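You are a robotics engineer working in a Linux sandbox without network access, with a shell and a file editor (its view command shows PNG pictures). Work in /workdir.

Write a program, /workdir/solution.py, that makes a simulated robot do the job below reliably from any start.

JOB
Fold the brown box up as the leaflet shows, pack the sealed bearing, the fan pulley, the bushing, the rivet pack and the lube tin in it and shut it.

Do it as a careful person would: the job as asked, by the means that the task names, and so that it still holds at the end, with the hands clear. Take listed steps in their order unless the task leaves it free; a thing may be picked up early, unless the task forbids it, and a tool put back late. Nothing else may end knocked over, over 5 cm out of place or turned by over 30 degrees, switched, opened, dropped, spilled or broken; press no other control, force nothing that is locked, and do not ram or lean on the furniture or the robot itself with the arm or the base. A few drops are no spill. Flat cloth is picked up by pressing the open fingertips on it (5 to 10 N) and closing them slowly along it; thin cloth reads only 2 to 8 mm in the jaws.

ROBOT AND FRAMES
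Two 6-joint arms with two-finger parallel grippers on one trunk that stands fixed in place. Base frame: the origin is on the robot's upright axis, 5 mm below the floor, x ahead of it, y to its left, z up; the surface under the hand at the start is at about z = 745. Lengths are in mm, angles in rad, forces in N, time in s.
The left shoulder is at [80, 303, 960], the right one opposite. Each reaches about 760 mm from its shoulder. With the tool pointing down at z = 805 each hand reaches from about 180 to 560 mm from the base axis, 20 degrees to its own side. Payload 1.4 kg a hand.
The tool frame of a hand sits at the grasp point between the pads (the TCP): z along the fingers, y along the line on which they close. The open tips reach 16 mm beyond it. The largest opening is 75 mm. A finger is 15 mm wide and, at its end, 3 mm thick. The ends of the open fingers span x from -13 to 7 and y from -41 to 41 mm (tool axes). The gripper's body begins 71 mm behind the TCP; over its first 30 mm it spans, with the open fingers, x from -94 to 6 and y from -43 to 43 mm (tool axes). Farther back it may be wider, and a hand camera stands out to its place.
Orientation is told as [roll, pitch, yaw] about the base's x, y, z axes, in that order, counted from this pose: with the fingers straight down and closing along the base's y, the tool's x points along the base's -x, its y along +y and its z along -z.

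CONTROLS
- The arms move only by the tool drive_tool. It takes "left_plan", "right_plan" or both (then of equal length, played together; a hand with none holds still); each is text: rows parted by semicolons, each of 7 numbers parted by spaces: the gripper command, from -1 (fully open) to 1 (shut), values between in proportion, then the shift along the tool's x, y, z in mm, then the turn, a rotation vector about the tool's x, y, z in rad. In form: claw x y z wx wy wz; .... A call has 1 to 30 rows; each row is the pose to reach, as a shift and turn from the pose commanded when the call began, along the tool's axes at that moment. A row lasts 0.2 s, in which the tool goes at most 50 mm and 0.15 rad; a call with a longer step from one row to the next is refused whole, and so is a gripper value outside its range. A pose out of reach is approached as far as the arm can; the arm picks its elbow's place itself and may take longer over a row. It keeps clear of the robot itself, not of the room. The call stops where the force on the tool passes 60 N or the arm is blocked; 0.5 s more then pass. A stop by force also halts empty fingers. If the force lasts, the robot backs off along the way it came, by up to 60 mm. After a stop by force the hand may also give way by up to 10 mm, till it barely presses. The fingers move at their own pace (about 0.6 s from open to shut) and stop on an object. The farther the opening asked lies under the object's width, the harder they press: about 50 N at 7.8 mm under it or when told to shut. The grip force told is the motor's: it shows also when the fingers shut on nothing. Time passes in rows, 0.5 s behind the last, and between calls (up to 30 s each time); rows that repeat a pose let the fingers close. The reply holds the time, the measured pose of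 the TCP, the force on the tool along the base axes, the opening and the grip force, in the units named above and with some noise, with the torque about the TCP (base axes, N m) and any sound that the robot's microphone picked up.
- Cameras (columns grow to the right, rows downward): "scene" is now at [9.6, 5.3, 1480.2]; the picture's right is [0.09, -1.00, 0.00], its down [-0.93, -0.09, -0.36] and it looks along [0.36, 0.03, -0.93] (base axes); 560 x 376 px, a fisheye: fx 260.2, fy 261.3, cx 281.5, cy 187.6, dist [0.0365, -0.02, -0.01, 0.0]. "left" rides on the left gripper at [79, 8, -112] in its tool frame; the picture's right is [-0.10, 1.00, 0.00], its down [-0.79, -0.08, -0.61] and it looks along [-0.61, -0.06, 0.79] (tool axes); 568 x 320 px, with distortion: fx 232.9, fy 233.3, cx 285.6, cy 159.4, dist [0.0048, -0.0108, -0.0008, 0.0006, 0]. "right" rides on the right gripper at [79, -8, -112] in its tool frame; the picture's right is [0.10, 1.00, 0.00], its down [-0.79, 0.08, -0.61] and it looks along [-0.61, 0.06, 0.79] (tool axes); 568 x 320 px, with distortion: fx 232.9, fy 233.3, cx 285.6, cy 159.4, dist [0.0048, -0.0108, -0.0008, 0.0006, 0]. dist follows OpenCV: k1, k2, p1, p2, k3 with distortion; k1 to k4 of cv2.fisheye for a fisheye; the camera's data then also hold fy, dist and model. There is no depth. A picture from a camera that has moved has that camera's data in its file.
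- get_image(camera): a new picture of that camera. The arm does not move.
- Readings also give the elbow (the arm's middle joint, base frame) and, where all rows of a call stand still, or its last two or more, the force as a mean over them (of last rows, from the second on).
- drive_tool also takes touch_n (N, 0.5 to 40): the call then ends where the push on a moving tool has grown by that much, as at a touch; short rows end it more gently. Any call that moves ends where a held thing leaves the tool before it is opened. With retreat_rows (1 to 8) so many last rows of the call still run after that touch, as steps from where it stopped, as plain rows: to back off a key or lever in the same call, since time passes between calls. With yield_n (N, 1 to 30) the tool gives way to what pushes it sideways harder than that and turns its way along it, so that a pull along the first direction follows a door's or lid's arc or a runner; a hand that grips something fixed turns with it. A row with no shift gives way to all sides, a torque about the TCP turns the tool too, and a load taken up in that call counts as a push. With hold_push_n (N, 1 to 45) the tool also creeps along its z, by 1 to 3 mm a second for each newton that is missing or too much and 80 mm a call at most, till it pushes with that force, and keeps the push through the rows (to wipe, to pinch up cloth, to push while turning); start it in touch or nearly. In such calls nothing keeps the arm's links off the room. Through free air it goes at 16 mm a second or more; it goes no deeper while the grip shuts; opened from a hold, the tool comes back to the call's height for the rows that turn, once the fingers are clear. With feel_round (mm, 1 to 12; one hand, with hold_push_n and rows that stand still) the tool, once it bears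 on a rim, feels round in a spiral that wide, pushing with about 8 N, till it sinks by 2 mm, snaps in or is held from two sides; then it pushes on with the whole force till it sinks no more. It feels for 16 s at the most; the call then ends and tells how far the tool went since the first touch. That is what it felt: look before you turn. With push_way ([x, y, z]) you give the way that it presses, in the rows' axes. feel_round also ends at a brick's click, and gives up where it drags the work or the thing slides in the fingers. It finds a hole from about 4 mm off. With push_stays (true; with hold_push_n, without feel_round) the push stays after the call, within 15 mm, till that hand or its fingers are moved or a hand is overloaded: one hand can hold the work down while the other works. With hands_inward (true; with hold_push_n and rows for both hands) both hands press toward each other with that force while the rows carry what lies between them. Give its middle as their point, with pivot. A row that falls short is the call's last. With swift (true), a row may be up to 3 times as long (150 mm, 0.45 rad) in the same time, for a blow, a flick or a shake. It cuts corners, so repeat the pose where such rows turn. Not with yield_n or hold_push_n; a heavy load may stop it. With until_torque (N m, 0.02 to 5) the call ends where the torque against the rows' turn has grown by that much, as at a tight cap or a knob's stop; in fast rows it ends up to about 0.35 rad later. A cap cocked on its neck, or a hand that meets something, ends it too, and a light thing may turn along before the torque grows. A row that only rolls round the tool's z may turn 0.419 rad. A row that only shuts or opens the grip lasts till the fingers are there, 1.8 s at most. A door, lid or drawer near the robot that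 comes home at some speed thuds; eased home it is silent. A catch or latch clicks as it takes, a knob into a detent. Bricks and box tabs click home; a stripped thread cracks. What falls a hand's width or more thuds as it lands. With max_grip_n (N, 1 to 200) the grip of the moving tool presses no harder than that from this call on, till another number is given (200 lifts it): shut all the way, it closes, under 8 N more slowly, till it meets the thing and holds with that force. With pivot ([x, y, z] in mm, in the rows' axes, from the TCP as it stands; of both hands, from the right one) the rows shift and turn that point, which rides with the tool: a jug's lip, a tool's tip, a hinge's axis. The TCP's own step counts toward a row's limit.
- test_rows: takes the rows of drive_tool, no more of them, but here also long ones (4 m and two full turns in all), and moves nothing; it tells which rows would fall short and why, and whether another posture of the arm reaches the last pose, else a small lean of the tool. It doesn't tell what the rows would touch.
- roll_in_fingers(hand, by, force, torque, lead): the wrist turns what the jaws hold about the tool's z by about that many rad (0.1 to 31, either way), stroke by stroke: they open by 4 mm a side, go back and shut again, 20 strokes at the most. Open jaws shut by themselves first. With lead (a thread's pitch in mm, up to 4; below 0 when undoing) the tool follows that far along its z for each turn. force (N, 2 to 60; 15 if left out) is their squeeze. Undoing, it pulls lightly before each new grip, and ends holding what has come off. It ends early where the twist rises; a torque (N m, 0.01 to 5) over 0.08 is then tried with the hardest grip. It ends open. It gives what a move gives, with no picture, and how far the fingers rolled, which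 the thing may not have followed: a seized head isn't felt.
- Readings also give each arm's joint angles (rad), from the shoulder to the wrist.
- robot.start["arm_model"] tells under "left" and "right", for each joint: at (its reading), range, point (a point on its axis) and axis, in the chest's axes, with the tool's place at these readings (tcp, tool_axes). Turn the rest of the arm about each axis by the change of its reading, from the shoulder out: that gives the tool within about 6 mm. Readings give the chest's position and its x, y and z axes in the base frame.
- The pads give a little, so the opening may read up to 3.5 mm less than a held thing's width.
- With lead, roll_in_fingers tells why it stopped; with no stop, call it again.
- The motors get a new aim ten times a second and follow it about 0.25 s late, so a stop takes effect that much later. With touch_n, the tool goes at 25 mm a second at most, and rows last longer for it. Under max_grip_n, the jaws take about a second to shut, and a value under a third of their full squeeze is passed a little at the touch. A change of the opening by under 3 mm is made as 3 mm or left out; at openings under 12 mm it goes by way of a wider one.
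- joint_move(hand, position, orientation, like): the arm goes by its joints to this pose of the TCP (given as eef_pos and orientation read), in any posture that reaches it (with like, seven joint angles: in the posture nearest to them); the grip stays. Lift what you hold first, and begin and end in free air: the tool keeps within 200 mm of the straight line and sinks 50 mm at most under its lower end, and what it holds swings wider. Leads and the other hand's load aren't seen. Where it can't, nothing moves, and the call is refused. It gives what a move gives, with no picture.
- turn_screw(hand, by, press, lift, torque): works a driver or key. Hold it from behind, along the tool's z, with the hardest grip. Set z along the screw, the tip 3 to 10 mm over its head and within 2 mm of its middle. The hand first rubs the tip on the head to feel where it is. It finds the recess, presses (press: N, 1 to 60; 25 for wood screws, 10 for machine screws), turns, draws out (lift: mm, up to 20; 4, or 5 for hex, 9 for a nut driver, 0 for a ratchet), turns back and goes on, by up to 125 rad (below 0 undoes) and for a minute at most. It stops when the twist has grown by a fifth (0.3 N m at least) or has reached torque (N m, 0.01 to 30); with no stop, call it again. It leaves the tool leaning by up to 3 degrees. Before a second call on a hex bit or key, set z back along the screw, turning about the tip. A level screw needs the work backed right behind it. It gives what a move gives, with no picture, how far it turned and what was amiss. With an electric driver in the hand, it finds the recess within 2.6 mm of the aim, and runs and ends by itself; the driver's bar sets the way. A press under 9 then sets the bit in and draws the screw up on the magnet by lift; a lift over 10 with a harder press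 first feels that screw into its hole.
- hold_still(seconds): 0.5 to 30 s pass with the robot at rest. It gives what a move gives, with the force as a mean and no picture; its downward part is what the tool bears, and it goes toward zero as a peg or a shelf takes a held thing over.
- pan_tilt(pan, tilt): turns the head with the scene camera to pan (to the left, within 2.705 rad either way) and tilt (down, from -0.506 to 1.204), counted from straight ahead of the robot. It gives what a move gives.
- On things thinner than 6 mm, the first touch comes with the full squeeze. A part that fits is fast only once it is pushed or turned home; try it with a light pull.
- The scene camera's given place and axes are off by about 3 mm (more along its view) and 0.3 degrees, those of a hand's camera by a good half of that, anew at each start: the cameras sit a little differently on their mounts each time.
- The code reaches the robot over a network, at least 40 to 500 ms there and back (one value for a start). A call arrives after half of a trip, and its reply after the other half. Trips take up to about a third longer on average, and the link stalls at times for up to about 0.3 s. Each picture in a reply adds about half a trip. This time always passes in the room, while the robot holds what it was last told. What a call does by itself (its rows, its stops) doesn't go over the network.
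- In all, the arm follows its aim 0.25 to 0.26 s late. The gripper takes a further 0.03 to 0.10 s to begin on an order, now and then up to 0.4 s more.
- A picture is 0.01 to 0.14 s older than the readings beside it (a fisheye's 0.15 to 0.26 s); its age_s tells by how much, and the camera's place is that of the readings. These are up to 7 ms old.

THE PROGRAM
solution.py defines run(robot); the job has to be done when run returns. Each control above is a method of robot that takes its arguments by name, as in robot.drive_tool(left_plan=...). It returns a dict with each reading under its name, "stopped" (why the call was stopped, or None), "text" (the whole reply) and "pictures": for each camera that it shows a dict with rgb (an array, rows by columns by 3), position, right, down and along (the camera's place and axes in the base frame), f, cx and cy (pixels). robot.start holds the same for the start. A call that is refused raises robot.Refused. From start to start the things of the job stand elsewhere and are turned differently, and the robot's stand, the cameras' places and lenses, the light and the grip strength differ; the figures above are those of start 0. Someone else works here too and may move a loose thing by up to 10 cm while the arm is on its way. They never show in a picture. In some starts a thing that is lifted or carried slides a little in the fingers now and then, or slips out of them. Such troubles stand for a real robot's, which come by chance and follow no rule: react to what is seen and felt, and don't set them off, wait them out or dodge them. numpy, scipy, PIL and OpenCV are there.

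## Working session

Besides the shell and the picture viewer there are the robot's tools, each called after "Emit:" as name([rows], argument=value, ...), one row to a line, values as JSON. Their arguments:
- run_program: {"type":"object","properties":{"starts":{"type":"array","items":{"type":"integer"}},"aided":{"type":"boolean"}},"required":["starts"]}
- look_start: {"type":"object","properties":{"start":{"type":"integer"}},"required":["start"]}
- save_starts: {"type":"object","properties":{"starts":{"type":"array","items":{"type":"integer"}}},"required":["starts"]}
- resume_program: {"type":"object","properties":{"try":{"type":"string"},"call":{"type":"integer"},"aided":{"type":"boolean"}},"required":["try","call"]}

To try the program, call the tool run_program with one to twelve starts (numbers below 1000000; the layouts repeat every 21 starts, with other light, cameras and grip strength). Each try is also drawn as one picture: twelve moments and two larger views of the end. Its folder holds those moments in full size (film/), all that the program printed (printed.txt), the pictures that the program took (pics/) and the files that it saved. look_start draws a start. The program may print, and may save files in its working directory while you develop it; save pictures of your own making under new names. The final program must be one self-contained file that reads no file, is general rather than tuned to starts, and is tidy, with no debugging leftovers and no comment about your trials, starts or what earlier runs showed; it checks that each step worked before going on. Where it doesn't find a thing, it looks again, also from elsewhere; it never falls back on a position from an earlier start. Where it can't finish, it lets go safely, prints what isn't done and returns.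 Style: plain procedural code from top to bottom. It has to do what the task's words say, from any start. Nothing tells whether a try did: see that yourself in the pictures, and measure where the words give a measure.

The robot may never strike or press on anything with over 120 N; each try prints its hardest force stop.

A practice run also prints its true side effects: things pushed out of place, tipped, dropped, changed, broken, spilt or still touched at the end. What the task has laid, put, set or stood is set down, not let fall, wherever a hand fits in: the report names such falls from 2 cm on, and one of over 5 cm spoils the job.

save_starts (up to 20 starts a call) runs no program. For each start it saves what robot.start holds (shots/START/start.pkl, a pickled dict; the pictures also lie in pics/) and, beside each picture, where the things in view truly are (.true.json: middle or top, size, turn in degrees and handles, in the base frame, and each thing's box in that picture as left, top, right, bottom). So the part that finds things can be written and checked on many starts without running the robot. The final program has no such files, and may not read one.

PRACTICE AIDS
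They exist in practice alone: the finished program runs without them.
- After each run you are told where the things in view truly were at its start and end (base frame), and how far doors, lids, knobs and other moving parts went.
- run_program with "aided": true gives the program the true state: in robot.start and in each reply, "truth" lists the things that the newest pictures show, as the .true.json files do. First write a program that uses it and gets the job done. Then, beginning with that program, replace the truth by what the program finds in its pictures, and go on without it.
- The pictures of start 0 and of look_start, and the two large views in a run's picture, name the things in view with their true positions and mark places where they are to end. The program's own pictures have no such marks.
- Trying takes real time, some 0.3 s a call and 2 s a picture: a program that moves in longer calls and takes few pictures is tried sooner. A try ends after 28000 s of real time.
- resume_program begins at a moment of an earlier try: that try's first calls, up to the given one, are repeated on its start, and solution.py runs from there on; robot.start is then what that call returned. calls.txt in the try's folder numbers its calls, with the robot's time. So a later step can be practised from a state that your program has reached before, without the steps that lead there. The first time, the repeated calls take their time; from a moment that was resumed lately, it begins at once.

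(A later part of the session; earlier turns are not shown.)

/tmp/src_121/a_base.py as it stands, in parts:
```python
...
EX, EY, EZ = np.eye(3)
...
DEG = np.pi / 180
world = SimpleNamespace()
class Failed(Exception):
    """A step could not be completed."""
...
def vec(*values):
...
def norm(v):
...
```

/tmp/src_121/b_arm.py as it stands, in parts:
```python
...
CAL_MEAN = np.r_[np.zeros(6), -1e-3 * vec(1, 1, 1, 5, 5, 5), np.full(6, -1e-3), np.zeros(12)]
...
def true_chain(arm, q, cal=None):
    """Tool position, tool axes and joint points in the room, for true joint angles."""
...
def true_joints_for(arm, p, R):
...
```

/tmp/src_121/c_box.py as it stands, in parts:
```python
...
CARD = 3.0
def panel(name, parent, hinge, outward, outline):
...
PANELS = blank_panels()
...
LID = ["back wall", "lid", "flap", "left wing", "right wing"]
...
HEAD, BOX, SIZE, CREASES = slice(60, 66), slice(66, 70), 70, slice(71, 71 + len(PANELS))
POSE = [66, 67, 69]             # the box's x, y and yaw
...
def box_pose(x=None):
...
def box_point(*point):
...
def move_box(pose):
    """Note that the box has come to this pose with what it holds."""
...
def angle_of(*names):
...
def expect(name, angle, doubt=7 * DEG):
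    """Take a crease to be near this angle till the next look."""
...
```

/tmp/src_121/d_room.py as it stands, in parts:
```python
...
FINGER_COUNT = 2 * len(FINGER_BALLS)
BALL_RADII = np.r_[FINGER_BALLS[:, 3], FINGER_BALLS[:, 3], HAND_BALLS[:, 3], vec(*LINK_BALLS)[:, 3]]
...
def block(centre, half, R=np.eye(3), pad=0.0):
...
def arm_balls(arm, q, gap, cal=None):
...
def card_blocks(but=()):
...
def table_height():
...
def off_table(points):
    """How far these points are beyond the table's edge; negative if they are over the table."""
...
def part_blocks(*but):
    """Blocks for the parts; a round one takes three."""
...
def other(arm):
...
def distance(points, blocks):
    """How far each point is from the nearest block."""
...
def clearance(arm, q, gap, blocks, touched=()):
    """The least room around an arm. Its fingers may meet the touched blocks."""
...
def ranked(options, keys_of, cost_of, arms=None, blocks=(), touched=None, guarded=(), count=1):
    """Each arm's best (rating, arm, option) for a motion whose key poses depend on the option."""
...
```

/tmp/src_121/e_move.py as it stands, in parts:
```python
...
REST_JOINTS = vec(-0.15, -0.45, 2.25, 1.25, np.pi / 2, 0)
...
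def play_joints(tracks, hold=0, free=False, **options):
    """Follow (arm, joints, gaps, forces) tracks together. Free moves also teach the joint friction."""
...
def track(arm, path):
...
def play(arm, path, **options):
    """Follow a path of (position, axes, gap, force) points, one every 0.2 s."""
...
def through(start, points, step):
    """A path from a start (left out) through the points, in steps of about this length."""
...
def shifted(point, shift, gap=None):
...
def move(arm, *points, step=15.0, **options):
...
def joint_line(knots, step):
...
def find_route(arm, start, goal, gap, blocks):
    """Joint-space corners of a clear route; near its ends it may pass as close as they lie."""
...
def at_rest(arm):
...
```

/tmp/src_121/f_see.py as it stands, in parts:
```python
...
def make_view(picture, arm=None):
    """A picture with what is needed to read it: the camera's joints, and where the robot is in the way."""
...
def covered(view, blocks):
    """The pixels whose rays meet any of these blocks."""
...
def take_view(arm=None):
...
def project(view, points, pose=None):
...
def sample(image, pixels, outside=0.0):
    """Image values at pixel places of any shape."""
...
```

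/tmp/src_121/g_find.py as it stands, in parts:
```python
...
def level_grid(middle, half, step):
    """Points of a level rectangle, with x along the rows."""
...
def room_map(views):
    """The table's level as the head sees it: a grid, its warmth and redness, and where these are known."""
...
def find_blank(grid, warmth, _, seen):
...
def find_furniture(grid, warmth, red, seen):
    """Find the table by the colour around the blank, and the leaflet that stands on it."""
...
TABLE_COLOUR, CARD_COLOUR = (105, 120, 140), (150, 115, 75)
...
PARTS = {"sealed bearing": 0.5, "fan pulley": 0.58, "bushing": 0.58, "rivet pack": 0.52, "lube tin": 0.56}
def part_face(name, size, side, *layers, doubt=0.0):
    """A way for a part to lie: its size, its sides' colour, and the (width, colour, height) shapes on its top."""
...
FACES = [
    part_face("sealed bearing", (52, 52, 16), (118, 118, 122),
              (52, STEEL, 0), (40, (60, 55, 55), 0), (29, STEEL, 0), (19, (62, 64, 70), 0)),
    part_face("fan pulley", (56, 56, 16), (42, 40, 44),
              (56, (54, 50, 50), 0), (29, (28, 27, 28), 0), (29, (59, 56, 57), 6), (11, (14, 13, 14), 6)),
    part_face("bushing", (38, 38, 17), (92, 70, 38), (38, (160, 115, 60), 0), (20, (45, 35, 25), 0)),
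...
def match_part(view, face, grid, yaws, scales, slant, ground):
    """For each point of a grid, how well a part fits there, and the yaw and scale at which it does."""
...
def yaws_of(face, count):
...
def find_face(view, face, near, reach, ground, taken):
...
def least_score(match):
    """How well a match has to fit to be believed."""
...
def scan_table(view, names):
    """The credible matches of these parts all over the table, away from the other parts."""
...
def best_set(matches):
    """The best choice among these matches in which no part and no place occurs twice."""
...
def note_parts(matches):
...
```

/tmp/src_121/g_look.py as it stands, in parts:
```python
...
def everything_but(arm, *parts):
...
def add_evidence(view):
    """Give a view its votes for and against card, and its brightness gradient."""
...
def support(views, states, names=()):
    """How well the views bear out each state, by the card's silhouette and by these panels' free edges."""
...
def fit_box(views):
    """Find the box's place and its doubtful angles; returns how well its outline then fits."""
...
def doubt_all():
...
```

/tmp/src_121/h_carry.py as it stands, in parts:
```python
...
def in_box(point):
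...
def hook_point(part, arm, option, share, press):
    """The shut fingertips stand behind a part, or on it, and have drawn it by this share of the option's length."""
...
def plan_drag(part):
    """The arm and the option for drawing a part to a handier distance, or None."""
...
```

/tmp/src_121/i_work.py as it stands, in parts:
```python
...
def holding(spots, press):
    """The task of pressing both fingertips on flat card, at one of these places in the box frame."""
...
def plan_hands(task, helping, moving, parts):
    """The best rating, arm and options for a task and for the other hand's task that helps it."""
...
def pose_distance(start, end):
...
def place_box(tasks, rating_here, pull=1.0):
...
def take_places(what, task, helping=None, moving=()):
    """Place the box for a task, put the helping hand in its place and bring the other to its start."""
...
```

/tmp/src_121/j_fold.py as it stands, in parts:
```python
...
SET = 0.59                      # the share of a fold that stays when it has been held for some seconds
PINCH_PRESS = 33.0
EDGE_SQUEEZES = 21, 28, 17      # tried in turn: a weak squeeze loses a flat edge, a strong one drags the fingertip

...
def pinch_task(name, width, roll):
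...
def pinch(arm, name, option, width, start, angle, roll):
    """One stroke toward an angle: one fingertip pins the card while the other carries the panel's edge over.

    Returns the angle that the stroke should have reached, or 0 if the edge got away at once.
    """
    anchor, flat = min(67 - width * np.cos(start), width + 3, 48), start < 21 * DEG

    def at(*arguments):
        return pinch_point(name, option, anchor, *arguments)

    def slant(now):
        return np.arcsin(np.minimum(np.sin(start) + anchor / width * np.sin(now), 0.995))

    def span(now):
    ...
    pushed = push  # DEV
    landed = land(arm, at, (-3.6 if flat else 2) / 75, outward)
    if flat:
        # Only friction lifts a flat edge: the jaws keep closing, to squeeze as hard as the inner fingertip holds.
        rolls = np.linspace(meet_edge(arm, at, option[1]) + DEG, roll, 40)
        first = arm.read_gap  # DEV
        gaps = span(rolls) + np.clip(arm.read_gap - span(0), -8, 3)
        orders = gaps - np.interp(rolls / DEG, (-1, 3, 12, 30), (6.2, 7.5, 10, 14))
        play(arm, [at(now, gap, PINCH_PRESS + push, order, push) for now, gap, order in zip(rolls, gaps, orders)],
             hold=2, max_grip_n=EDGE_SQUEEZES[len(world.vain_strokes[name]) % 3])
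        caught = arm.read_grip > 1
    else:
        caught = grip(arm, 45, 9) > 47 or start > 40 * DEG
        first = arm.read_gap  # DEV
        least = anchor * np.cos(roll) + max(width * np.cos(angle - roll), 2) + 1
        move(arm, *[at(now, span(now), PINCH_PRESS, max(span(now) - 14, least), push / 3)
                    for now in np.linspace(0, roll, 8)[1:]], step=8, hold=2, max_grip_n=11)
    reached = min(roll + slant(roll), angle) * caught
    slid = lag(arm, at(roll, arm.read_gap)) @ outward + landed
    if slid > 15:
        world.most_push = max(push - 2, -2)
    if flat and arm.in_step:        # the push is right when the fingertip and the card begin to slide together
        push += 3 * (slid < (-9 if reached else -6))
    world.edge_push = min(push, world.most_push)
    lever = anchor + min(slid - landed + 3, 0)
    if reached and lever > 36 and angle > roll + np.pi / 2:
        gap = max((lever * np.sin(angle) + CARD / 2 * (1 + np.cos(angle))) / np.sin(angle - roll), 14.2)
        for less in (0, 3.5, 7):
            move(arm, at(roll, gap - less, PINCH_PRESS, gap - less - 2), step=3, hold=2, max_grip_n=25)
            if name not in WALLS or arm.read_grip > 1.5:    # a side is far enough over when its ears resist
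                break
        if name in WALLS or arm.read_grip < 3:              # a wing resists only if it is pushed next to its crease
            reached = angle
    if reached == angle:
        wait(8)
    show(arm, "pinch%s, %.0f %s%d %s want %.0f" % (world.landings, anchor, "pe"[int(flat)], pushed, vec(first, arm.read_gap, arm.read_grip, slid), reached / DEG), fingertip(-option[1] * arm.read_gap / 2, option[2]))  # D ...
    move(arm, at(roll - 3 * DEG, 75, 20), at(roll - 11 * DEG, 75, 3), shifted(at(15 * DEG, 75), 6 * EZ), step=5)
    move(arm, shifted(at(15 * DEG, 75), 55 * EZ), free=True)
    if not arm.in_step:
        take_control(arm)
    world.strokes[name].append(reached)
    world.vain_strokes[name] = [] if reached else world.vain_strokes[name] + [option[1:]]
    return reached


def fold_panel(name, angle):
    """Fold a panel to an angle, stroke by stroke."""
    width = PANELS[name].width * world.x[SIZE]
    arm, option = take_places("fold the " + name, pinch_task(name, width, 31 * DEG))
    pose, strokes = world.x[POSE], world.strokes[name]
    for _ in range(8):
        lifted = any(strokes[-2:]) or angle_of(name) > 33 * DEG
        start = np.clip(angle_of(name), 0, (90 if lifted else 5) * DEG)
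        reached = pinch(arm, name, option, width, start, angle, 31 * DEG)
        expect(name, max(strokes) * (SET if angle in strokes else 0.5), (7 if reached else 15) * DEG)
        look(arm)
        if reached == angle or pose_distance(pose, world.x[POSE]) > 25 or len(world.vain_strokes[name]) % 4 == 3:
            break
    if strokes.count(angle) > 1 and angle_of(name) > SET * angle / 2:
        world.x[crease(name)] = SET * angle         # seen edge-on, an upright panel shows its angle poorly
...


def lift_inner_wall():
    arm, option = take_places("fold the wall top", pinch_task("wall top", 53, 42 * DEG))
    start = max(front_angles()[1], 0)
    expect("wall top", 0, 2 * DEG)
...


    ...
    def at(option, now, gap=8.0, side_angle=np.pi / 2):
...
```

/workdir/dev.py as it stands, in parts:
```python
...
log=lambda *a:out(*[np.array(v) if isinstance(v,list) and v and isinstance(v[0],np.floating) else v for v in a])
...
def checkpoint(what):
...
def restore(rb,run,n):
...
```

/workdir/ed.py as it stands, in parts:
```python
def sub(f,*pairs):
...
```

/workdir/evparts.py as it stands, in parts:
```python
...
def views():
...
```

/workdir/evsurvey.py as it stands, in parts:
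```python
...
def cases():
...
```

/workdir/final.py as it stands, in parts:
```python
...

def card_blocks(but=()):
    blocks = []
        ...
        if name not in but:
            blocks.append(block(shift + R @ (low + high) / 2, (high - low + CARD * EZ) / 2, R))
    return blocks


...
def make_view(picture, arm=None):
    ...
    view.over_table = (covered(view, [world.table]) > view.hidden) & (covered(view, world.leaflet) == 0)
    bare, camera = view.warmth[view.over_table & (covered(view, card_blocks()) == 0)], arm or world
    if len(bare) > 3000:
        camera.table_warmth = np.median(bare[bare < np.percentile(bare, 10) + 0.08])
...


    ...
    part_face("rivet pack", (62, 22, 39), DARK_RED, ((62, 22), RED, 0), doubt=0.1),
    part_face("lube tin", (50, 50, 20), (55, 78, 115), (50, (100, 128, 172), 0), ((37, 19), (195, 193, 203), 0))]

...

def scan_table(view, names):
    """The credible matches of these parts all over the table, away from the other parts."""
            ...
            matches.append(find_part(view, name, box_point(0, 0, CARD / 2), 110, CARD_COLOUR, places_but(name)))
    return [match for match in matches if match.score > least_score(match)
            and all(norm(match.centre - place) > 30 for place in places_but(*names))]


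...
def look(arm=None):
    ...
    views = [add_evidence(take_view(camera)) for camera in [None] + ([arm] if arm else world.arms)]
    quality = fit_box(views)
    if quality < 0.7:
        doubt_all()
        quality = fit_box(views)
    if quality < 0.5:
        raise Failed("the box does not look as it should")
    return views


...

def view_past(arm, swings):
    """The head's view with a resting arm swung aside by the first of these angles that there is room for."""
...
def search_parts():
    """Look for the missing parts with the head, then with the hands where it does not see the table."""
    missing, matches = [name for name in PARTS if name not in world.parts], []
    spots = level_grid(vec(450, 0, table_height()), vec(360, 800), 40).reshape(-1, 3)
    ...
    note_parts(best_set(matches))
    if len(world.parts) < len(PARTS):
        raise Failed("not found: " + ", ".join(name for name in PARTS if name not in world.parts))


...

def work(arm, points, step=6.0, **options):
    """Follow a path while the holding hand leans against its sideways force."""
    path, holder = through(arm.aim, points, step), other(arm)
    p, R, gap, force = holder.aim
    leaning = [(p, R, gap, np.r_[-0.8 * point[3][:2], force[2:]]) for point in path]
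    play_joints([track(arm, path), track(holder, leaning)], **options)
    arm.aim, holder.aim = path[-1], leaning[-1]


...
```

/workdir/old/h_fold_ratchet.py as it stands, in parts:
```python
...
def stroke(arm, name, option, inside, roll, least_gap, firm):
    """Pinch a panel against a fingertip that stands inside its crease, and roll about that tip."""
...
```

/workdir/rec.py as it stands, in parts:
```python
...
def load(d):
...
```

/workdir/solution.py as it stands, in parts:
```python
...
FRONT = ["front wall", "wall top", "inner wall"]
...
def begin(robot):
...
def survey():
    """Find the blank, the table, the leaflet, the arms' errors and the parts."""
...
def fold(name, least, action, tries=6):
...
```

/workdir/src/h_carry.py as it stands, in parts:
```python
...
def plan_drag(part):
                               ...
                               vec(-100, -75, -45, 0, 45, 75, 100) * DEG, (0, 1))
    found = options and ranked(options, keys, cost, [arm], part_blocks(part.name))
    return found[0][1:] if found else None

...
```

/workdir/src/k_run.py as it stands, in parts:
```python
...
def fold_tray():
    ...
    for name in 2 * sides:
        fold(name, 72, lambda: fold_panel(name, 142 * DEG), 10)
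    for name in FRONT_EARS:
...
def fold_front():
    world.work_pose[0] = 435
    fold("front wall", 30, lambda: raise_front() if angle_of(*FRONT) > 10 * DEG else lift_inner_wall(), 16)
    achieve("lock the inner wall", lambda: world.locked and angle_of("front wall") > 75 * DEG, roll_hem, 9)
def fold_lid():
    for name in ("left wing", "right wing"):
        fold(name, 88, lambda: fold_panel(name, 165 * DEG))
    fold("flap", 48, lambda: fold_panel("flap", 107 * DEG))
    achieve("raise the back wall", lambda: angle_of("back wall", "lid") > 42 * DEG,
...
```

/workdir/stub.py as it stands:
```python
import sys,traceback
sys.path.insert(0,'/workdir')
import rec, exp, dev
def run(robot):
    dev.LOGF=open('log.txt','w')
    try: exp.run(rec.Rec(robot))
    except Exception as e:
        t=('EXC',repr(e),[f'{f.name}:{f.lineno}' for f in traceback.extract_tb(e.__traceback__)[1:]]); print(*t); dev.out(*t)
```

```bash
cd /workdir && cat > t33.py <<'E'
import dev,json
from dev import *
class B: n=0; note=None
def pic(f):
    p=json.load(open(f+'.json')); p['rgb']=cv2.imread(f+'.png')[...,::-1].copy(); return p
def load214():
    restore(B,'120_start88',949); d='runs/121_start214/pics/'
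    world.x[HEAD]=0
    for a in world.arms: world.x[a.cal]=CAL_MEAN
    v=add_evidence(make_view(pic(d+'898_scene')))
    best=[]
    x0=world.x.copy()
    S=np.array([x0+np.eye(len(x0))[POSE].T@vec(a,b,c*DEG) for a in range(-120,121,15) for b in range(-150,151,15) for c in range(-40,41,10)])
    move_box(S[support([v],S).argmax()][POSE]); doubt_all(); print(fit_box([v]),x0[POSE],world.x[POSE]*[1,1,1/DEG],[round(angle_of(n)/DEG) for n in LID])
    world.packed={'bushing','sealed bearing','fan pulley'}
    for n in('lube tin','rivet pack'): del world.parts[n]
    note_parts(best_set(scan_table(v,['lube tin','rivet pack'])))
    return v,d
if __name__=='__main__':
    v,d=load214(); arm=world.arms[0]; h=make_view(pic(d+'902_left'),arm); p,R=true_chain(arm,h.q)[:2]; print(p,R[:,2],R[:,0])
    for s in (-1,0,.25,.5,.75,1,1.2):
        pp=p+(s>=0)*(-55*EZ+s*vec(-115,35,0)); q=true_joints_for(arm,pp,R); b=arm_balls(arm,q,0.); c=distance(b,card_blocks())-BALL_RADII
        print(s,c.min().round(),c.argmin()-FINGER_COUNT,b[c.argmin()])
    q=true_joints_for(arm,p+.9*vec(-115,35,0),R); print('lifted',clearance(arm,q,0.,card_blocks()))
    r=find_route(arm,q,REST_JOINTS,0.,everything_but(arm)); print(np.round(r,2).tolist()); print(clearance(arm,joint_line(r,.1),0.,card_blocks()).round())
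    print(plan_drag(world.parts['lube tin'])[1])
E
./py t33.py; ./py mont.py 121_start214 898 902 906 907
```

```text
0.9497902429362746 [461.5  78.5   3.3] [445.  106.6 190.2] [37, 10, 61, 94, 100]
saw lube tin [709. 34.] 0.82
saw rivet pack [686. 272.] 0.76
[708.   28.7 850.5] [ 0.7 -0.3 -0.6] [0.5 0.8 0.2]
-1 24.0 4 [592.6   6.9 869. ]
0 12.0 4 [592.6   6.9 814. ]
0.25 -13.0 4 [563.9  15.7 814. ]
0.5 -10.0 -1 [552.5   9.4 805.3]
0.75 2.0 4 [506.4  33.2 814. ]
1 0.0 -5 [553.9  60.1 802.7]
1.2 -1.0 -7 [550.   59.6 793.6]
lifted 39.69818003664051
[[0.51, 0.78, 1.75, -0.34, 1.64, -1.76], [-0.15, -0.45, 2.25, 1.25, 1.57, 0.0]]
[ 63.  71.  75.  77.  79.  82.  91. 104. 120. 136. 141. 124. 114. 111. 115.  90.  67.  50.]
(120, np.float64(2.8797932657906435), np.float64(0.8726646259971648), np.float64(1.7453292519943295), 1)
```

View /workdir/v/a.png

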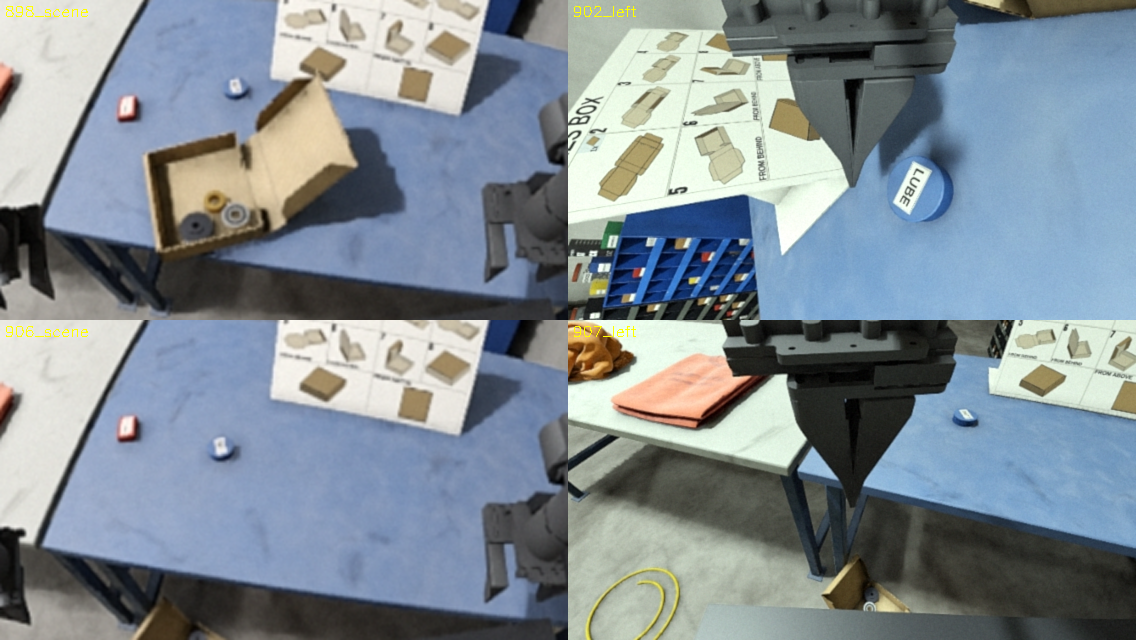

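```bash
cd /workdir && cat ed.py | head -20; grep -n "work(" src/j_fold.py | sed -n 1,40p | cut -c1-110 | tail -14; cat > e2.py <<'E'
from ed import *
sub('h_carry','''        return [shifted(hook_point(part, arm, option, 0, 0), 55 * EZ)] \\
            + [hook_point(part, arm, option, share, 3) for share in (0, 1)]
''','''        first, last = (hook_point(part, arm, option, share, 3) for share in (0, 1.1))
        return [shifted(first, 55 * EZ), first, *[(first[0] + share * (last[0] - first[0]), *last[1:])
                                                  for share in (0.25, 0.5, 0.75, 1)], shifted(last, 55 * EZ)]
''','''    found = options and ranked(options, keys, cost, [arm], part_blocks(part.name))
''','''    found = options and ranked(options, keys, cost, [arm], part_blocks(part.name) + card_blocks(pad=8))
''')
sub('d_room','def card_blocks(but=()):','def card_blocks(but=(), pad=0.0):','(high - low + CARD * EZ) / 2, R))','(high - low + CARD * EZ) / 2, R, pad))')
sub('g_look','''    quality = fit_box(views)
    if quality < 0.7:
        log("POOR %.2f" % quality)  # DEV
        doubt_all()
        quality = fit_box(views)
''','''    expected, doubts = world.x.copy(), dict(world.doubts)
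    quality = fit_box(views)
    if quality < 0.7:
        log("POOR %.2f" % quality)  # DEV
        doubt_all()
        quality = fit_box(views)
    if quality < 0.55:                                      # something in a hand's view may pass for card
        log("POOR %.2f, head alone" % quality)  # DEV
        move_box(expected[POSE])
        world.x, world.doubts = expected, doubts
        quality = fit_box(views[:1])
''')
sub('i_work','''def work(arm, points, step=6.0, **options):
    """Follow a path while the holding hand leans against its sideways force."""
    path, holder = through(arm.aim, points, step), other(arm)
    p, R, gap, force = holder.aim
    leaning = [(p, R, gap, np.r_[-0.8 * point[3][:2], force[2:]]) for point in path]
    play_joints([track(arm, path), track(holder, leaning)], **options)
    arm.aim, holder.aim = path[-1], leaning[-1]
''','''def play_held(arm, path, **options):
    """Follow a path while the other hand, if it holds the card, leans against its sideways force."""
    holder = other(arm)
    if at_rest(holder) or not holder.in_step:
        return play(arm, path, **options)
    p, R, gap, force = holder.aim
    leaning = [(p, R, gap, np.r_[-0.8 * point[3][:2], force[2:]]) for point in path]
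    play_joints([track(arm, path), track(holder, leaning)], **options)
    arm.aim, holder.aim = path[-1], leaning[-1]


def work(arm, points, step=6.0, **options):
    play_held(arm, through(arm.aim, points, step), **options)
''')
sub('j_fold','''        play(arm, [at(now, gap, PINCH_PRESS + push, order, push) for now, gap, order in zip(rolls, gaps, orders)],
             hold=2, max_grip_n=EDGE_SQUEEZES[len(world.vain_strokes[name]) % 3])
''','''        play_held(arm, [at(now, gap, PINCH_PRESS + push, order, push) for now, gap, order in zip(rolls, gaps, orders)],
                  hold=2, max_grip_n=EDGE_SQUEEZES[len(world.vain_strokes[name]) % 3])
''','''        move(arm, *[at(now, span(now), PINCH_PRESS, max(span(now) - 14, least), push / 3)
                    for now in np.linspace(0, roll, 8)[1:]], step=8, hold=2, max_grip_n=11)
''','''        work(arm, [at(now, span(now), PINCH_PRESS, max(span(now) - 14, least), push / 3)
                   for now in np.linspace(0, roll, 8)[1:]], 8, hold=2, max_grip_n=11)
''','''            move(arm, at(roll, gap - less, PINCH_PRESS, gap - less - 2), step=3, hold=2, max_grip_n=25)
''','''            work(arm, [at(roll, gap - less, PINCH_PRESS, gap - less - 2)], 3, hold=2, max_grip_n=25)
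''','''    move(arm, at(roll - 3 * DEG, 75, 20), at(roll - 11 * DEG, 75, 3), shifted(at(15 * DEG, 75), 6 * EZ), step=5)
''','''    work(arm, [at(roll - 3 * DEG, 75, 20), at(roll - 11 * DEG, 75, 3), shifted(at(15 * DEG, 75), 6 * EZ)], 5)
''','''def fold_panel(name, angle):
    """Fold a panel to an angle, stroke by stroke."""
    width = PANELS[name].width * world.x[SIZE]
    arm, option = take_places("fold the " + name, pinch_task(name, width, 31 * DEG))
''','''STEADYING_SPOTS = {(x, y): abs(x) / 400 for x in (-40, 0, 40) for y in (-20, 40, 200, 280)}


def prepare_pinch(name, width, roll):
    """Bring a hand to a panel. Once an edge has kept getting away, the other hand keeps the card from sliding."""
    task, helping = pinch_task(name, width, roll), holding(STEADYING_SPOTS, 28)
    if len(world.vain_strokes[name]) == 3:
        world.slippery, world.edge_push, world.most_push = True, 11, 14
    if world.slippery:
        place_box([task, helping], lambda: plan_hands(task, helping, (), [])[0])
    steadied = world.slippery and plan_hands(task, helping, (), [])[0]
    return take_places("fold the " + name, task, helping if steadied else None)


def fold_panel(name, angle):
    """Fold a panel to an angle, stroke by stroke."""
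    width = PANELS[name].width * world.x[SIZE]
    arm, option = prepare_pinch(name, width, 31 * DEG)
''','''        if reached == angle or pose_distance(pose, world.x[POSE]) > 25 or len(world.vain_strokes[name]) % 4 == 3:
            break
''','''        if reached == angle or pose_distance(pose, world.x[POSE]) > 25 \\
                or len(world.vain_strokes[name]) >= (1 if world.slippery else 3):
            break
''','''    arm, option = take_places("fold the wall top", pinch_task("wall top", 53, 42 * DEG))
''','''    arm, option = prepare_pinch("wall top", 53, 42 * DEG)
''')
sub('k_run','fold_panel(name, 142 * DEG), 10)','fold_panel(name, 142 * DEG), 20)','fold_panel(name, 165 * DEG))','fold_panel(name, 165 * DEG), 16)','fold_panel("flap", 107 * DEG))','fold_panel("flap", 107 * DEG), 16)','else lift_inner_wall(), 16)','else lift_inner_wall(), 20)')
E
./py e2.py; sed -n 255,275p src/f_see.py; sed -n 335,420p src/j_fold.py
```

```text
def sub(f,*pairs):
    import glob
    f=f if '.' in f else glob.glob('/workdir/src/'+f+'*.py')[0]
    s=open(f).read()
    for a,b in zip(pairs[::2],pairs[1::2]):
        assert a in s,(f,a); s=s.replace(a,b)
    open(f,'w').write(s)
def cut(f,a,b,new):
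    """replace from a up to (not including) b"""
    import glob
    f=f if '.' in f else glob.glob('/workdir/src/'+f+'*.py')[0]
    s=open(f).read(); i=s.index(a); j=s.index(b,i+1) if b else len(s)
    open(f,'w').write(s[:i]+new+s[j:])
224:    work(arm, [at(option, now) for now in np.linspace(start, angle, 19)], 14)
228:    work(arm, [at(option, now, gap) for now, gap in np.linspace((angle, 8), (stays, 36), 8)[1:]], 16)
271:    work(arm, between(arm.aim, at(option, wall), 8), max_grip_n=30, hold=2)
279:    work(arm, [at(option, now * DEG) for now in (80, 70, 60)], 12)
326:    work(arm, [hem_push(option, *state) for state in np.linspace((wall, hem, 0.5), (82 * DEG, hems[0], 1),
331:            work(arm, [hem_push(option, 85 * DEG, hems[-1], effort)], hold=4)
334:    work(arm, [(p, R, (gap - 4) * (gap > 16), force) for p, R, gap, force in squeezes], 4, hold=10)
350:    work(arm, [hem_press(option, 6)], 4, hold=2, max_grip_n=4)
354:        work(arm, [hem_press(option, 4)], hold=9, max_grip_n=200)
357:            work(arm, [hem_press(option, force)], hold=9, max_grip_n=4)
401:    work(arm, [at(option, now, 0) for now in np.linspace(0, top, 10)], 15)
403:    work(arm, [at(option, now, 0) for now in np.linspace(top, 0.35 * top, 6)], 15)
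445:    work(arm, [lid_push(option, now) for now in np.r_[np.linspace(start, (end[0], 15 * DEG), 14), [end]]],
447:    work(arm, [lid_push(option, now) for now in np.linspace(end, 0.4 * end, 8)], 25)
    world.spread = world.spread - gain @ slope @ world.spread


def begin(robot):
    world.robot, world.parts, world.leaflet, world.walls, world.clicks = robot, {}, [], [], 0
    world.doubts, world.mistakes, world.locked, world.tray_ready = {}, [], False, False
    world.packed, world.unmovable = set(), set()
    world.misses = {name: [] for name in PARTS}
    world.edge_push, world.most_push = 5.0, 11.0
    world.strokes, world.vain_strokes = {name: [0] for name in PANELS}, {name: [] for name in PANELS}
    world.arms = [make_arm(robot.start, "left", 0), make_arm(robot.start, "right", len(CAL_MEAN))]
    world.x = np.r_[CAL_MEAN, CAL_MEAN, np.zeros(6), 430, 0, 744, 0, 1, np.zeros(len(PANELS))]
    world.spread = np.diag(np.r_[CAL_SPREAD, CAL_SPREAD, 3, 3, 4, np.full(3, 0.005), 8, 8, 8, 0.04, 0.015,
                                 np.full(len(PANELS), 1e-3)] ** 2)
    world.table, world.table_warmth = block((600, 0, table_height()), (300, 500, 0.1)), -0.1
    for arm in world.arms:
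        picture, arm.table_warmth = robot.start["pictures"][arm.hand], -0.1
        arm.camera = (picture["position"] - arm.read_p) @ arm.read_R, arm.read_R.T @ camera_axes(picture)
        arm.optics, arm.blind = dict(picture, rgb=None), make_view(picture, arm).gripper



    options = [(-flip * along, flip, pitch) for along, flip, pitch in crease_options((40, 55))]
    arm, option = take_places("roll the inner wall over", (options, keys, lambda _, __, pitch: abs(pitch) / 2),
                              holding(FLOOR_SPOTS, 22), FRONT + FRONT_EARS)
    move(arm, keys(*option)[1], step=10, free=True, max_grip_n=200)
    hems = np.maximum(np.linspace(55 * DEG, 120 * DEG, 14), hem)
    work(arm, [hem_push(option, *state) for state in np.linspace((wall, hem, 0.5), (82 * DEG, hems[0], 1), 8)]
         + [hem_push(option, 85 * DEG, now) for now in hems], 9, hold=3)
    for effort in (1.4, 1.8):
        hem_state(arm, "down")  # DEV
        if tool_point(arm, fingertip(0, option[2]))[2] > box_point(0, 0, 35)[2]:
            work(arm, [hem_push(option, 85 * DEG, hems[-1], effort)], hold=4)
    hem_state(arm, "down")  # DEV
    squeezes = [hem_squeeze(option, share) for share in np.linspace(0, 1, 9)]
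    work(arm, [(p, R, (gap - 4) * (gap > 16), force) for p, R, gap, force in squeezes], 4, hold=10)
    hem_state(arm, "squeeze")  # DEV
    if 5 < arm.read_gap < 21:
        lock_hem(arm, option)
    move(arm, shifted(arm.aim, 0))
    move(arm, shifted(arm.aim, 0, 40.0 if world.locked else 75.0), hold=2, max_grip_n=30)
    move(arm, shifted(arm.aim, 70 * EZ), step=10)
    angles = (90, 82, 98, 90, 90, 89, 89) if world.locked else (50, 25, 72)
    for name, angle in zip(FRONT + FRONT_EARS + WALLS[:2], angles):
        expect(name, angle * DEG, DEG if world.locked else 7 * DEG)
    leave(arm)


def lock_hem(arm, option):
    """Squeeze the walls together, ease the grip so that they can slide in it, and press till the tabs click."""
    clicks = world.clicks
    work(arm, [hem_press(option, 6)], 4, hold=2, max_grip_n=4)
    for _ in range(4):
        if arm.read_grip > 15:                  # a grip that does not ease has to be taken anew
            grip(arm, 14, 200)
        work(arm, [hem_press(option, 4)], hold=9, max_grip_n=200)
        hem_state(arm, "tight")  # DEV
        for force in (14, 26, 36, 45, 51):
            work(arm, [hem_press(option, force)], hold=9, max_grip_n=4)
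            hem_state(arm, "press %d" % force)  # DEV
            if world.clicks - clicks >= 2:
                world.locked = True
            if world.locked or arm.read_gap < 5:
                return
            if arm.read_grip > 15:
                break


def lid_angles():
    return vec(world.x[crease("back wall")], world.x[crease("lid")])


def lid_ridge(wall, lid):
    """Where the flap's crease is, counted from the back wall's crease."""
    return polar(48, wall) + polar(173, wall + lid)


TRAY_SPOTS = {(x, y): abs(x) / 200 for x in (-30, 0, 30) for y in (-40, -20, 0, 30)}


def lift_lid():
    """Lift the lid by its upright flap, so that a finger gets under it."""
    flap = angle_of("flap")

    def at(option, slope, gap):
        *posture, _, follow = option
        roll = max(follow * slope + flap - 92 * DEG, -40 * DEG)
        spot = lid_ridge(0.8 * slope, 0.2 * slope) + polar(18, slope + flap) + polar(min(gap / 2, 9), roll)
        return crease_point("back wall", posture, 1, spot, roll, gap)

    def keys(*option):
        first = at(option, 0, 30)
        return [shifted(first, -55 * first[1][:, 2]), first, at(option, option[3], 0)]

    def cost(along, flip, pitch, top, follow):
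        return crease_cost(along, flip, pitch) + 1.5 * (70 * DEG - top) + 1.5 * (1 - follow)

    options = crease_options((-25, 0, 25), vec(70, 62, 54) * DEG, (1, 0.7))
    arm, option = take_places("lift the lid", (options, keys, cost), holding(TRAY_SPOTS, 15), LID)
    top = option[3]
    move(arm, at(option, 0, 30), step=10, free=True)
    grip(arm, 0, 20)
    work(arm, [at(option, now, 0) for now in np.linspace(0, top, 10)], 15)
    wait(7)
    work(arm, [at(option, now, 0) for now in np.linspace(top, 0.35 * top, 6)], 15)
    grip(arm, 40, 20)
    move(arm, shifted(arm.aim, -50 * arm.aim[1][:, 2], 75))
```

```bash
cd /workdir && grep -c "prepare_pinch" src/j_fold.py && cat > e2.py <<'E'
from ed import *
sub('f_see','world.edge_push, world.most_push = 5.0, 11.0','world.edge_push, world.most_push, world.slippery = 5.0, 11.0, False')
sub('j_fold','''    if world.slippery:
        place_box([task, helping], lambda: plan_hands(task, helping, (), [])[0])
    steadied = world.slippery and plan_hands(task, helping, (), [])[0]
    return take_places("fold the " + name, task, helping if steadied else None)
''','''    if world.slippery and angle_of(name) < FLAT:
        place_box([task, helping], lambda: plan_hands(task, helping, (), [])[0])
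        if plan_hands(task, helping, (), [])[0]:
            return take_places("fold the " + name, task, helping)
    return take_places("fold the " + name, task)
''','start < 21 * DEG','start < FLAT','PINCH_PRESS = 33.0\n','FLAT = 21 * DEG                 # up to this angle, a panel is lifted by friction on its edge\nPINCH_PRESS = 33.0\n')
sub('g_find','''    part_face("lube tin", (50, 50, 20), (55, 78, 115), (50, (100, 128, 172), 0), ((37, 19), (195, 193, 203), 0))]''',
'''    part_face("lube tin", (50, 50, 20), (55, 78, 115), (50, (100, 128, 172), 0), ((37, 19), (195, 193, 203), 0)),
    part_face("lube tin", (50, 50, 20), (40, 62, 105), (50, (72, 118, 178), 0), doubt=0.05)]''')
E
./py e2.py; cat > t34.py <<'E'
import dev,json,sys
from dev import *
from t33 import B,pic
restore(B,'120_start88',949); world.x[HEAD]=0; world.leaflet=[]; world.tray_ready=False; world.parts={}; world.packed=set()
for a in world.arms: world.x[a.cal]=CAL_MEAN
world.x[BOX][2]=732.5; d='runs/121_start230/pics/'
for f,a in(('864_scene',None),('867_scene',None),('869_scene',None),('872_scene',None),('865_left',0),('881_left',0),('887_left',0),('893_left',0)):
    v=make_view(pic(d+f),None if a is None else world.arms[a]); v.hidden*=0
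    px=project(v,vec(535,222,751)[None])[0]
    print(f,px,sample(v.colour,px[None]),sample(v.colour,px[None]+[0,14]),[('%.2f'%m.score,m.centre[:2]) for m in (find_face(v,F,vec(535,222,731),40,TABLE_COLOUR,()) for F in FACES[-2:])])
E
./py t34.py; sed -n 1,40p evsurvey.py
```

```text
3
864_scene [201.7 162.3] [[ 78.2 132.1 185.2]] [[111.2 128.2 146. ]] [('0.45', array([537.5, 224.5])), ('0.73', array([535. , 224.5]))]
867_scene [201.7 162.3] [[ 79.  132.8 185.7]] [[111.6 128.4 145.7]] [('0.45', array([537.5, 224.5])), ('0.74', array([535. , 224.5]))]
869_scene [201.7 162.3] [[ 76.9 129.7 182.9]] [[110.  127.2 144.7]] [('0.45', array([537.5, 224.5])), ('0.73', array([535. , 224.5]))]
872_scene [201.7 162.3] [[ 78.  132.1 185.7]] [[110.7 127.3 145.1]] [('0.46', array([537.5, 224.5])), ('0.74', array([535. , 224.5]))]
865_left [249.5 212.3] [[53.  32.7 37.6]] [[122.8 118.4 134.5]] [('0.32', array([509.1, 198.7])), ('0.30', array([496.7, 201.2]))]
881_left [328.3  10. ] [[27.4 37.9 56.3]] [[34.  33.6 38.9]] [('0.14', array([551.8, 240.9])), ('0.12', array([533.9, 220.9]))]
887_left [144.3 -16.4] [[0. 0. 0.]] [[0. 0. 0.]] [('0.13', array([527.5, 185. ])), ('0.07', array([527., 185.]))]
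893_left [312.3 232.9] [[33.6 34.2 39.6]] [[50.5 44.9 42.9]] [('0.37', array([510.2, 233.1])), ('0.51', array([510.2, 236.8]))]
import dev,sys
from dev import *
dev.camera_pose=lambda v,x,e=None:v.pose
def cases():
    for s in pickle.load(open(D+'/survey.pkl','rb')):
        undump(s['world']); V=[]
        for n,pic,hand,hid,pose in s['views']:
            rgb=pic['rgb']; V.append(SimpleNamespace(n=n,picture=pic,pose=pose,arm=hand,warmth=rgb[...,0],colour=cv2.GaussianBlur(rgb.astype(np.float32),(0,0),.6)+4,hidden=np.float32(np.unpackbits(hid)[:rgb.size//3].reshape(rgb.shape[:2]))))
        H=[v for v in V if not v.arm]
        for v in H: v.pose=H[-1].pose
        yield s,V
if __name__=='__main__':
    from evparts import crop
    rows={n:[] for n in PARTS}; bg={n:[] for n in PARTS}
    for s,V in cases():
        H=[v for v in V if not v.arm][:2]
        for n,c in s['T'].items():
            base=c*[1,1,0]+table_height()*EZ
            sc=np.array([[dev.find_part(v,m,base,14).score for m in PARTS] for v in H]); k=sc[:,list(PARTS).index(n)].argmax()
            rows[n].append((sc.max(0),crop(H[k],base+9*EZ,'%s %.2f'%(s['run'][9:],sc[k,list(PARTS).index(n)]))))
        grid=level_grid(vec(480,0,table_height()+18),vec(440,900),3)
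        for m in PARTS:
            best=0,None
            for v in H:
                free=(off_table(grid)<40)&(sample(dev.covered(v,world.leaflet),dev.project(v,grid))==0)
                for c in s['T'].values(): free&=norm((grid-c)[...,:2])>45
                sc=dev.match_part(v,m,grid,yaws_of(m,4),[1],np.zeros(2),TABLE_COLOUR)[0]*free
                for _ in range(2):
                    spot=grid.reshape(-1,3)[sc.argmax()]; f=dev.find_part(v,m,spot-18*EZ,14); sc*=norm(grid-spot)>35
                    if f.score>best[0]: best=f.score,crop(v,f.centre,'%s %.2f'%(s['run'][9:],f.score))
            bg[m].append(best)
    ims=[]
    for k,n in enumerate(PARTS):
        a=np.array([r[0] for r in rows[n]]); print(n,'own',np.sort(a[:,k]*100).round()[[0,1,2,3,5,15]],'as others max',(a.max(0)*100).round(),'bg',np.sort([b[0]*100 for b in bg[n]]).round()[[15,-3,-2,-1]])
        ims+=[r[1] for r in sorted(rows[n],key=lambda r:r[0][k])[:10]]+[b[1] for b in sorted(bg[n],key=lambda b:-b[0])[:6]]
    sheet(ims,16)
```

```bash
cd /workdir && cat > t35.py <<'E'
from evsurvey import *
F=FACES[-1]; own={n:[] for n in PARTS}; bg=[]; bgh=[]; lab=[]
for s,V in cases():
    H=[v for v in V if not v.arm][:2]
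    for n,c in s['T'].items():
        own[n].append(max(dev.find_face(v,F,c*[1,1,0]+table_height()*EZ,14,TABLE_COLOUR,()).score for v in H))
    grid=level_grid(vec(480,0,table_height()+18),vec(440,900),3)
    for views,o,face in((H,bg,F),([v for v in V if v.arm][::5],bgh,F),(H,lab,FACES[-2])):
        best=0
        for v in views:
            free=(off_table(grid)<20)&(sample(dev.covered(v,world.leaflet),dev.project(v,grid))==0)
            for c in s['T'].values(): free&=norm((grid-c)[...,:2])>45
            sc=dev.match_part(v,face,grid,yaws_of(face,4),[1],np.zeros(2),TABLE_COLOUR)[0]*free
            for _ in range(2):
                spot=grid.reshape(-1,3)[sc.argmax()]; best=max(best,dev.find_face(v,face,spot-18*EZ,14,TABLE_COLOUR,()).score); sc*=norm(grid-spot)>35
        o.append(best)
for n,v in [*own.items(),('bg',bg),('bg hand',bgh),('bg labelled',lab)]: print(n,len(v),(np.sort(v)*100).round()[[0,len(v)//2,-3,-2,-1]])
E
time ./py t35.py
```

```text
sealed bearing 32 [-7. -3.  1.  1.  5.]
fan pulley 32 [-5. 14. 22. 23. 26.]
bushing 32 [-5. -5. -1. -0.  0.]
rivet pack 32 [-5. 23. 31. 32. 35.]
lube tin 32 [-5. 35. 42. 42. 43.]
bg 32 [30. 37. 45. 46. 47.]
bg hand 32 [ 0. 23. 37. 37. 39.]
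bg labelled 32 [16. 36. 46. 46. 46.]
real	1m35.142s
user	1m32.318s
sys	0m0.798s
```

```bash
cd /workdir && cat > t36.py <<'E'
import dev,json,sys
from dev import *
from t33 import B,pic
n=sorted(int(f.split('_')[-1][:-4]) for f in glob.glob('runs/120_start115/ck_*'))[0]
restore(B,'120_start115',n); world.x[HEAD]=0; world.parts={}; d='runs/121_start220/pics/'
for a in world.arms: world.x[a.cal]=CAL_MEAN
fs=sorted(glob.glob(d+'0*_scene.png')); print([f[-13:-10] for f in fs])
V=[make_view(pic(f[:-4])) for f in fs[1:7]]
for k in (0,2,4):
    if find_blank(*room_map(V[k:k+2])): find_furniture(*room_map(V[k:k+2])); break
world.x[POSE]=485,-362,6*DEG
for n in PANELS:
    if 'side' in n or 'ear' in n: expect(n,82*DEG)
s=add_evidence(make_view(pic(d+'552_scene'))); print(fit_box([s]),world.x[POSE])
arm=world.arms[1]
for f in('545_right','548_right'):
    h=add_evidence(make_view(pic(d+f),arm)); x=world.x.copy(); print(f,arm.table_warmth,fit_box([s,h])); world.x=x
E
./py t36.py; cat > e2.py <<'E'
from ed import *
sub('f_see','''    bare, camera = view.warmth[view.over_table & (covered(view, card_blocks()) == 0)], arm or world
''','''    around = block(box_point(0, 80, 0), (260, 380, 0.1), box_pose()[1]) if arm else world.table
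    bare, camera = view.warmth[view.over_table & (covered(view, [around]) > covered(view, card_blocks()))], arm or world
''')
sub('g_find','def scan_table(view, names):','def scan_table(view, names, slack=0.0):','''if match.score > least_score(match)
''','''if match.score > least_score(match) - slack * (not in_box(match.centre))
''')
sub('g_look','''def view_past(''','''def missing_parts():
    return [name for name in PARTS if name not in world.parts]


def view_past(''','''[name for name in PARTS if name not in world.parts], []''','missing_parts(), []','''    if len(world.parts) < len(PARTS):
        raise Failed("not found: " + ", ".join(name for name in PARTS if name not in world.parts))
''','''    if missing_parts():                 # a weak match will do, since a hand looks closely before it takes a part
        note_parts(best_set(scan_table(take_view(), missing_parts(), 0.12)))
    if missing_parts():
        raise Failed("not found: " + ", ".join(missing_parts()))
''')
E
./py e2.py; ./py t36.py; ./py t33.py | tail -1
```

```text
['000', '008', '012', '014', '060', '063', '067', '077', '094']
blank 0.46
leaflet 0.73 [698. -476.] table -39 348 1092 -616 1232
0.9689820732671327 [ 479.5 -359.5    0.1]
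545_right -0.077574104 0.6460086606710809
548_right -0.30443746 0.14697329068358478
['000', '008', '012', '014', '060', '063', '067', '077', '094']
blank 0.46
leaflet 0.73 [698. -476.] table -39 348 1092 -616 1232
0.9689820732671327 [ 479.5 -359.5    0.1]
545_right -0.06727157 0.6453370207522047
548_right -0.072865374 0.5282448180883931
(120, np.float64(1.8325957145940461), np.float64(0.9948376736367679), np.float64(0.7853981633974483), 1)
```

```bash
cd /workdir && cat > exp_edge3.py <<'E'
import dev,os
from dev import *
def run(rb):
    begin(rb); survey(); checkpoint('edge'); world.work_pose[0]=410
    world.slippery,world.edge_push,world.most_push=True,11,14
    for name in ('left side','right side'):
        try: fold(name,30,lambda:fold_panel(name,142*DEG),3)
        except Failed as e: log(e)
    for k in range(2):
        if angle_of(*FRONT)<10*DEG: lift_inner_wall()
E
cp exp_edge3.py exp.py; cp stub.py solution.py
```

```text
(no output)
```

Emit:
run_program(starts=[213], aided=true)

```text
start 213: the program ran to its end; ended at 852 s after 404 calls; force stops 0; side effects: none; picture: runs/123_start213/film.png
truly, at the start (base frame, mm): brown box middle [429.0, 8.0, 743.0], turned -15.0 degrees; sealed bearing middle [442.0, -344.0, 750.0], turned 105.0 degrees; brown box inside top [429.0, 10.0, 745.0], turned -15.0 degrees; fan pulley middle [350.0, -216.0, 753.0], turned 54.0 degrees; bushing middle [439.0, -233.0, 751.0], turned -102.0 degrees; rivet pack middle [650.0, 190.0, 753.0], turned 104.0 degrees; lube tin middle [411.0, 428.0, 751.0], turned -175.0 degrees; brown box left back ear middle [336.0, 151.0, 743.0], turned to 0.0 degrees (shut 90.0, open 0.0); brown box left side middle [307.0, 40.0, 743.0], turned to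 0.0 degrees (shut 90.0, open 0.0); brown box left lid wing middle [375.0, 259.0, 743.0], turned to 0.0 degrees (shut 90.0, open 0.0); brown box back wall middle [458.0, 120.0, 743.0], turned to 0.0 degrees (shut 90.0, open 0.0); brown box lid middle [486.0, 227.0, 743.0], turned to 0.0 degrees (shut 90.0, open 0.0); brown box left front ear middle [278.0, -74.0, 743.0], turned to 0.0 degrees (shut 90.0, open 0.0); brown box front wall middle [400.0, -104.0, 743.0], turned to -0.0 degrees (shut 90.0, open 0.0); brown box right back ear middle [579.0, 88.0, 743.0], turned to 0.0 degrees (shut 90.0, open 0.0); brown box wall top middle [393.0, -131.0, 743.0], turned to 0.0 degrees (shut 90.0, open 0.0)
truly, at the end (base frame, mm): brown box middle [412.0, -112.0, 743.0], turned -3.0 degrees; sealed bearing middle [620.0, -426.0, 750.0], turned -165.0 degrees; brown box inside top [412.0, -110.0, 745.0], turned -3.0 degrees; fan pulley middle [372.0, -448.0, 753.0], turned 39.0 degrees; bushing middle [497.0, -455.0, 751.0], turned -126.0 degrees; rivet pack middle [688.0, 202.0, 753.0], turned 133.0 degrees; lube tin middle [405.0, 435.0, 751.0], turned 177.0 degrees; brown box left front ear middle [281.0, -223.0, 743.0], turned to 0.1 degrees (shut 90.0, open 0.0); brown box inner wall middle [404.0, -280.0, 753.0], turned to 21.3 degrees (shut 90.0, open 0.0); brown box wall top middle [405.0, -255.0, 743.0], turned to 1.4 degrees (shut 90.0, open 0.0); brown box front wall middle [406.0, -228.0, 743.0], turned to -0.0 degrees (shut 90.0, open 0.0); brown box left side middle [286.0, -106.0, 743.0], turned to 0.1 degrees (shut 90.0, open 0.0); brown box left lid wing middle [307.0, 123.0, 743.0], turned to 0.1 degrees (shut 90.0, open 0.0); brown box lid flap middle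 [428.0, 220.0, 743.0], turned to 0.1 degrees (shut 90.0, open 0.0); brown box lid middle [423.0, 114.0, 743.0], turned to 0.0 degrees (shut 90.0, open 0.0); brown box left back ear middle [292.0, 9.0, 743.0], turned to 0.1 degrees (shut 90.0, open 0.0)
truly, parts that move: brown box left back ear turns from 90 (shut) to 0 (open) degrees: 0 at the start, 0 to 0.1 on the way, 0.1 at the end; brown box left side turns from 90 (shut) to 0 (open) degrees: 0 at the start, 0 to 0.4 on the way, 0.1 at the end; brown box left lid wing turns from 90 (shut) to 0 (open) degrees: 0 at the start, 0 to 0.1 on the way, 0.1 at the end; brown box back wall turns from 90 (shut) to 0 (open) degrees: 0 at the start, -0.1 to 0 on the way, -0 at the end; brown box lid turns from 90 (shut) to 0 (open) degrees: 0 at the start, 0 to 0.1 on the way, 0 at the end; brown box left front ear turns from 90 (shut) to 0 (open) degrees: 0 at the start, 0 to 0.1 on the way, 0.1 at the end; brown box front wall turns from 90 (shut) to 0 (open) degrees: -0 at the start, -0.1 to 0.1 on the way, -0 at the end; brown box right back ear turns from 90 (shut) to 0 (open) degrees: 0 at the start, 0 to 0 on the way, 0 at the end
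```

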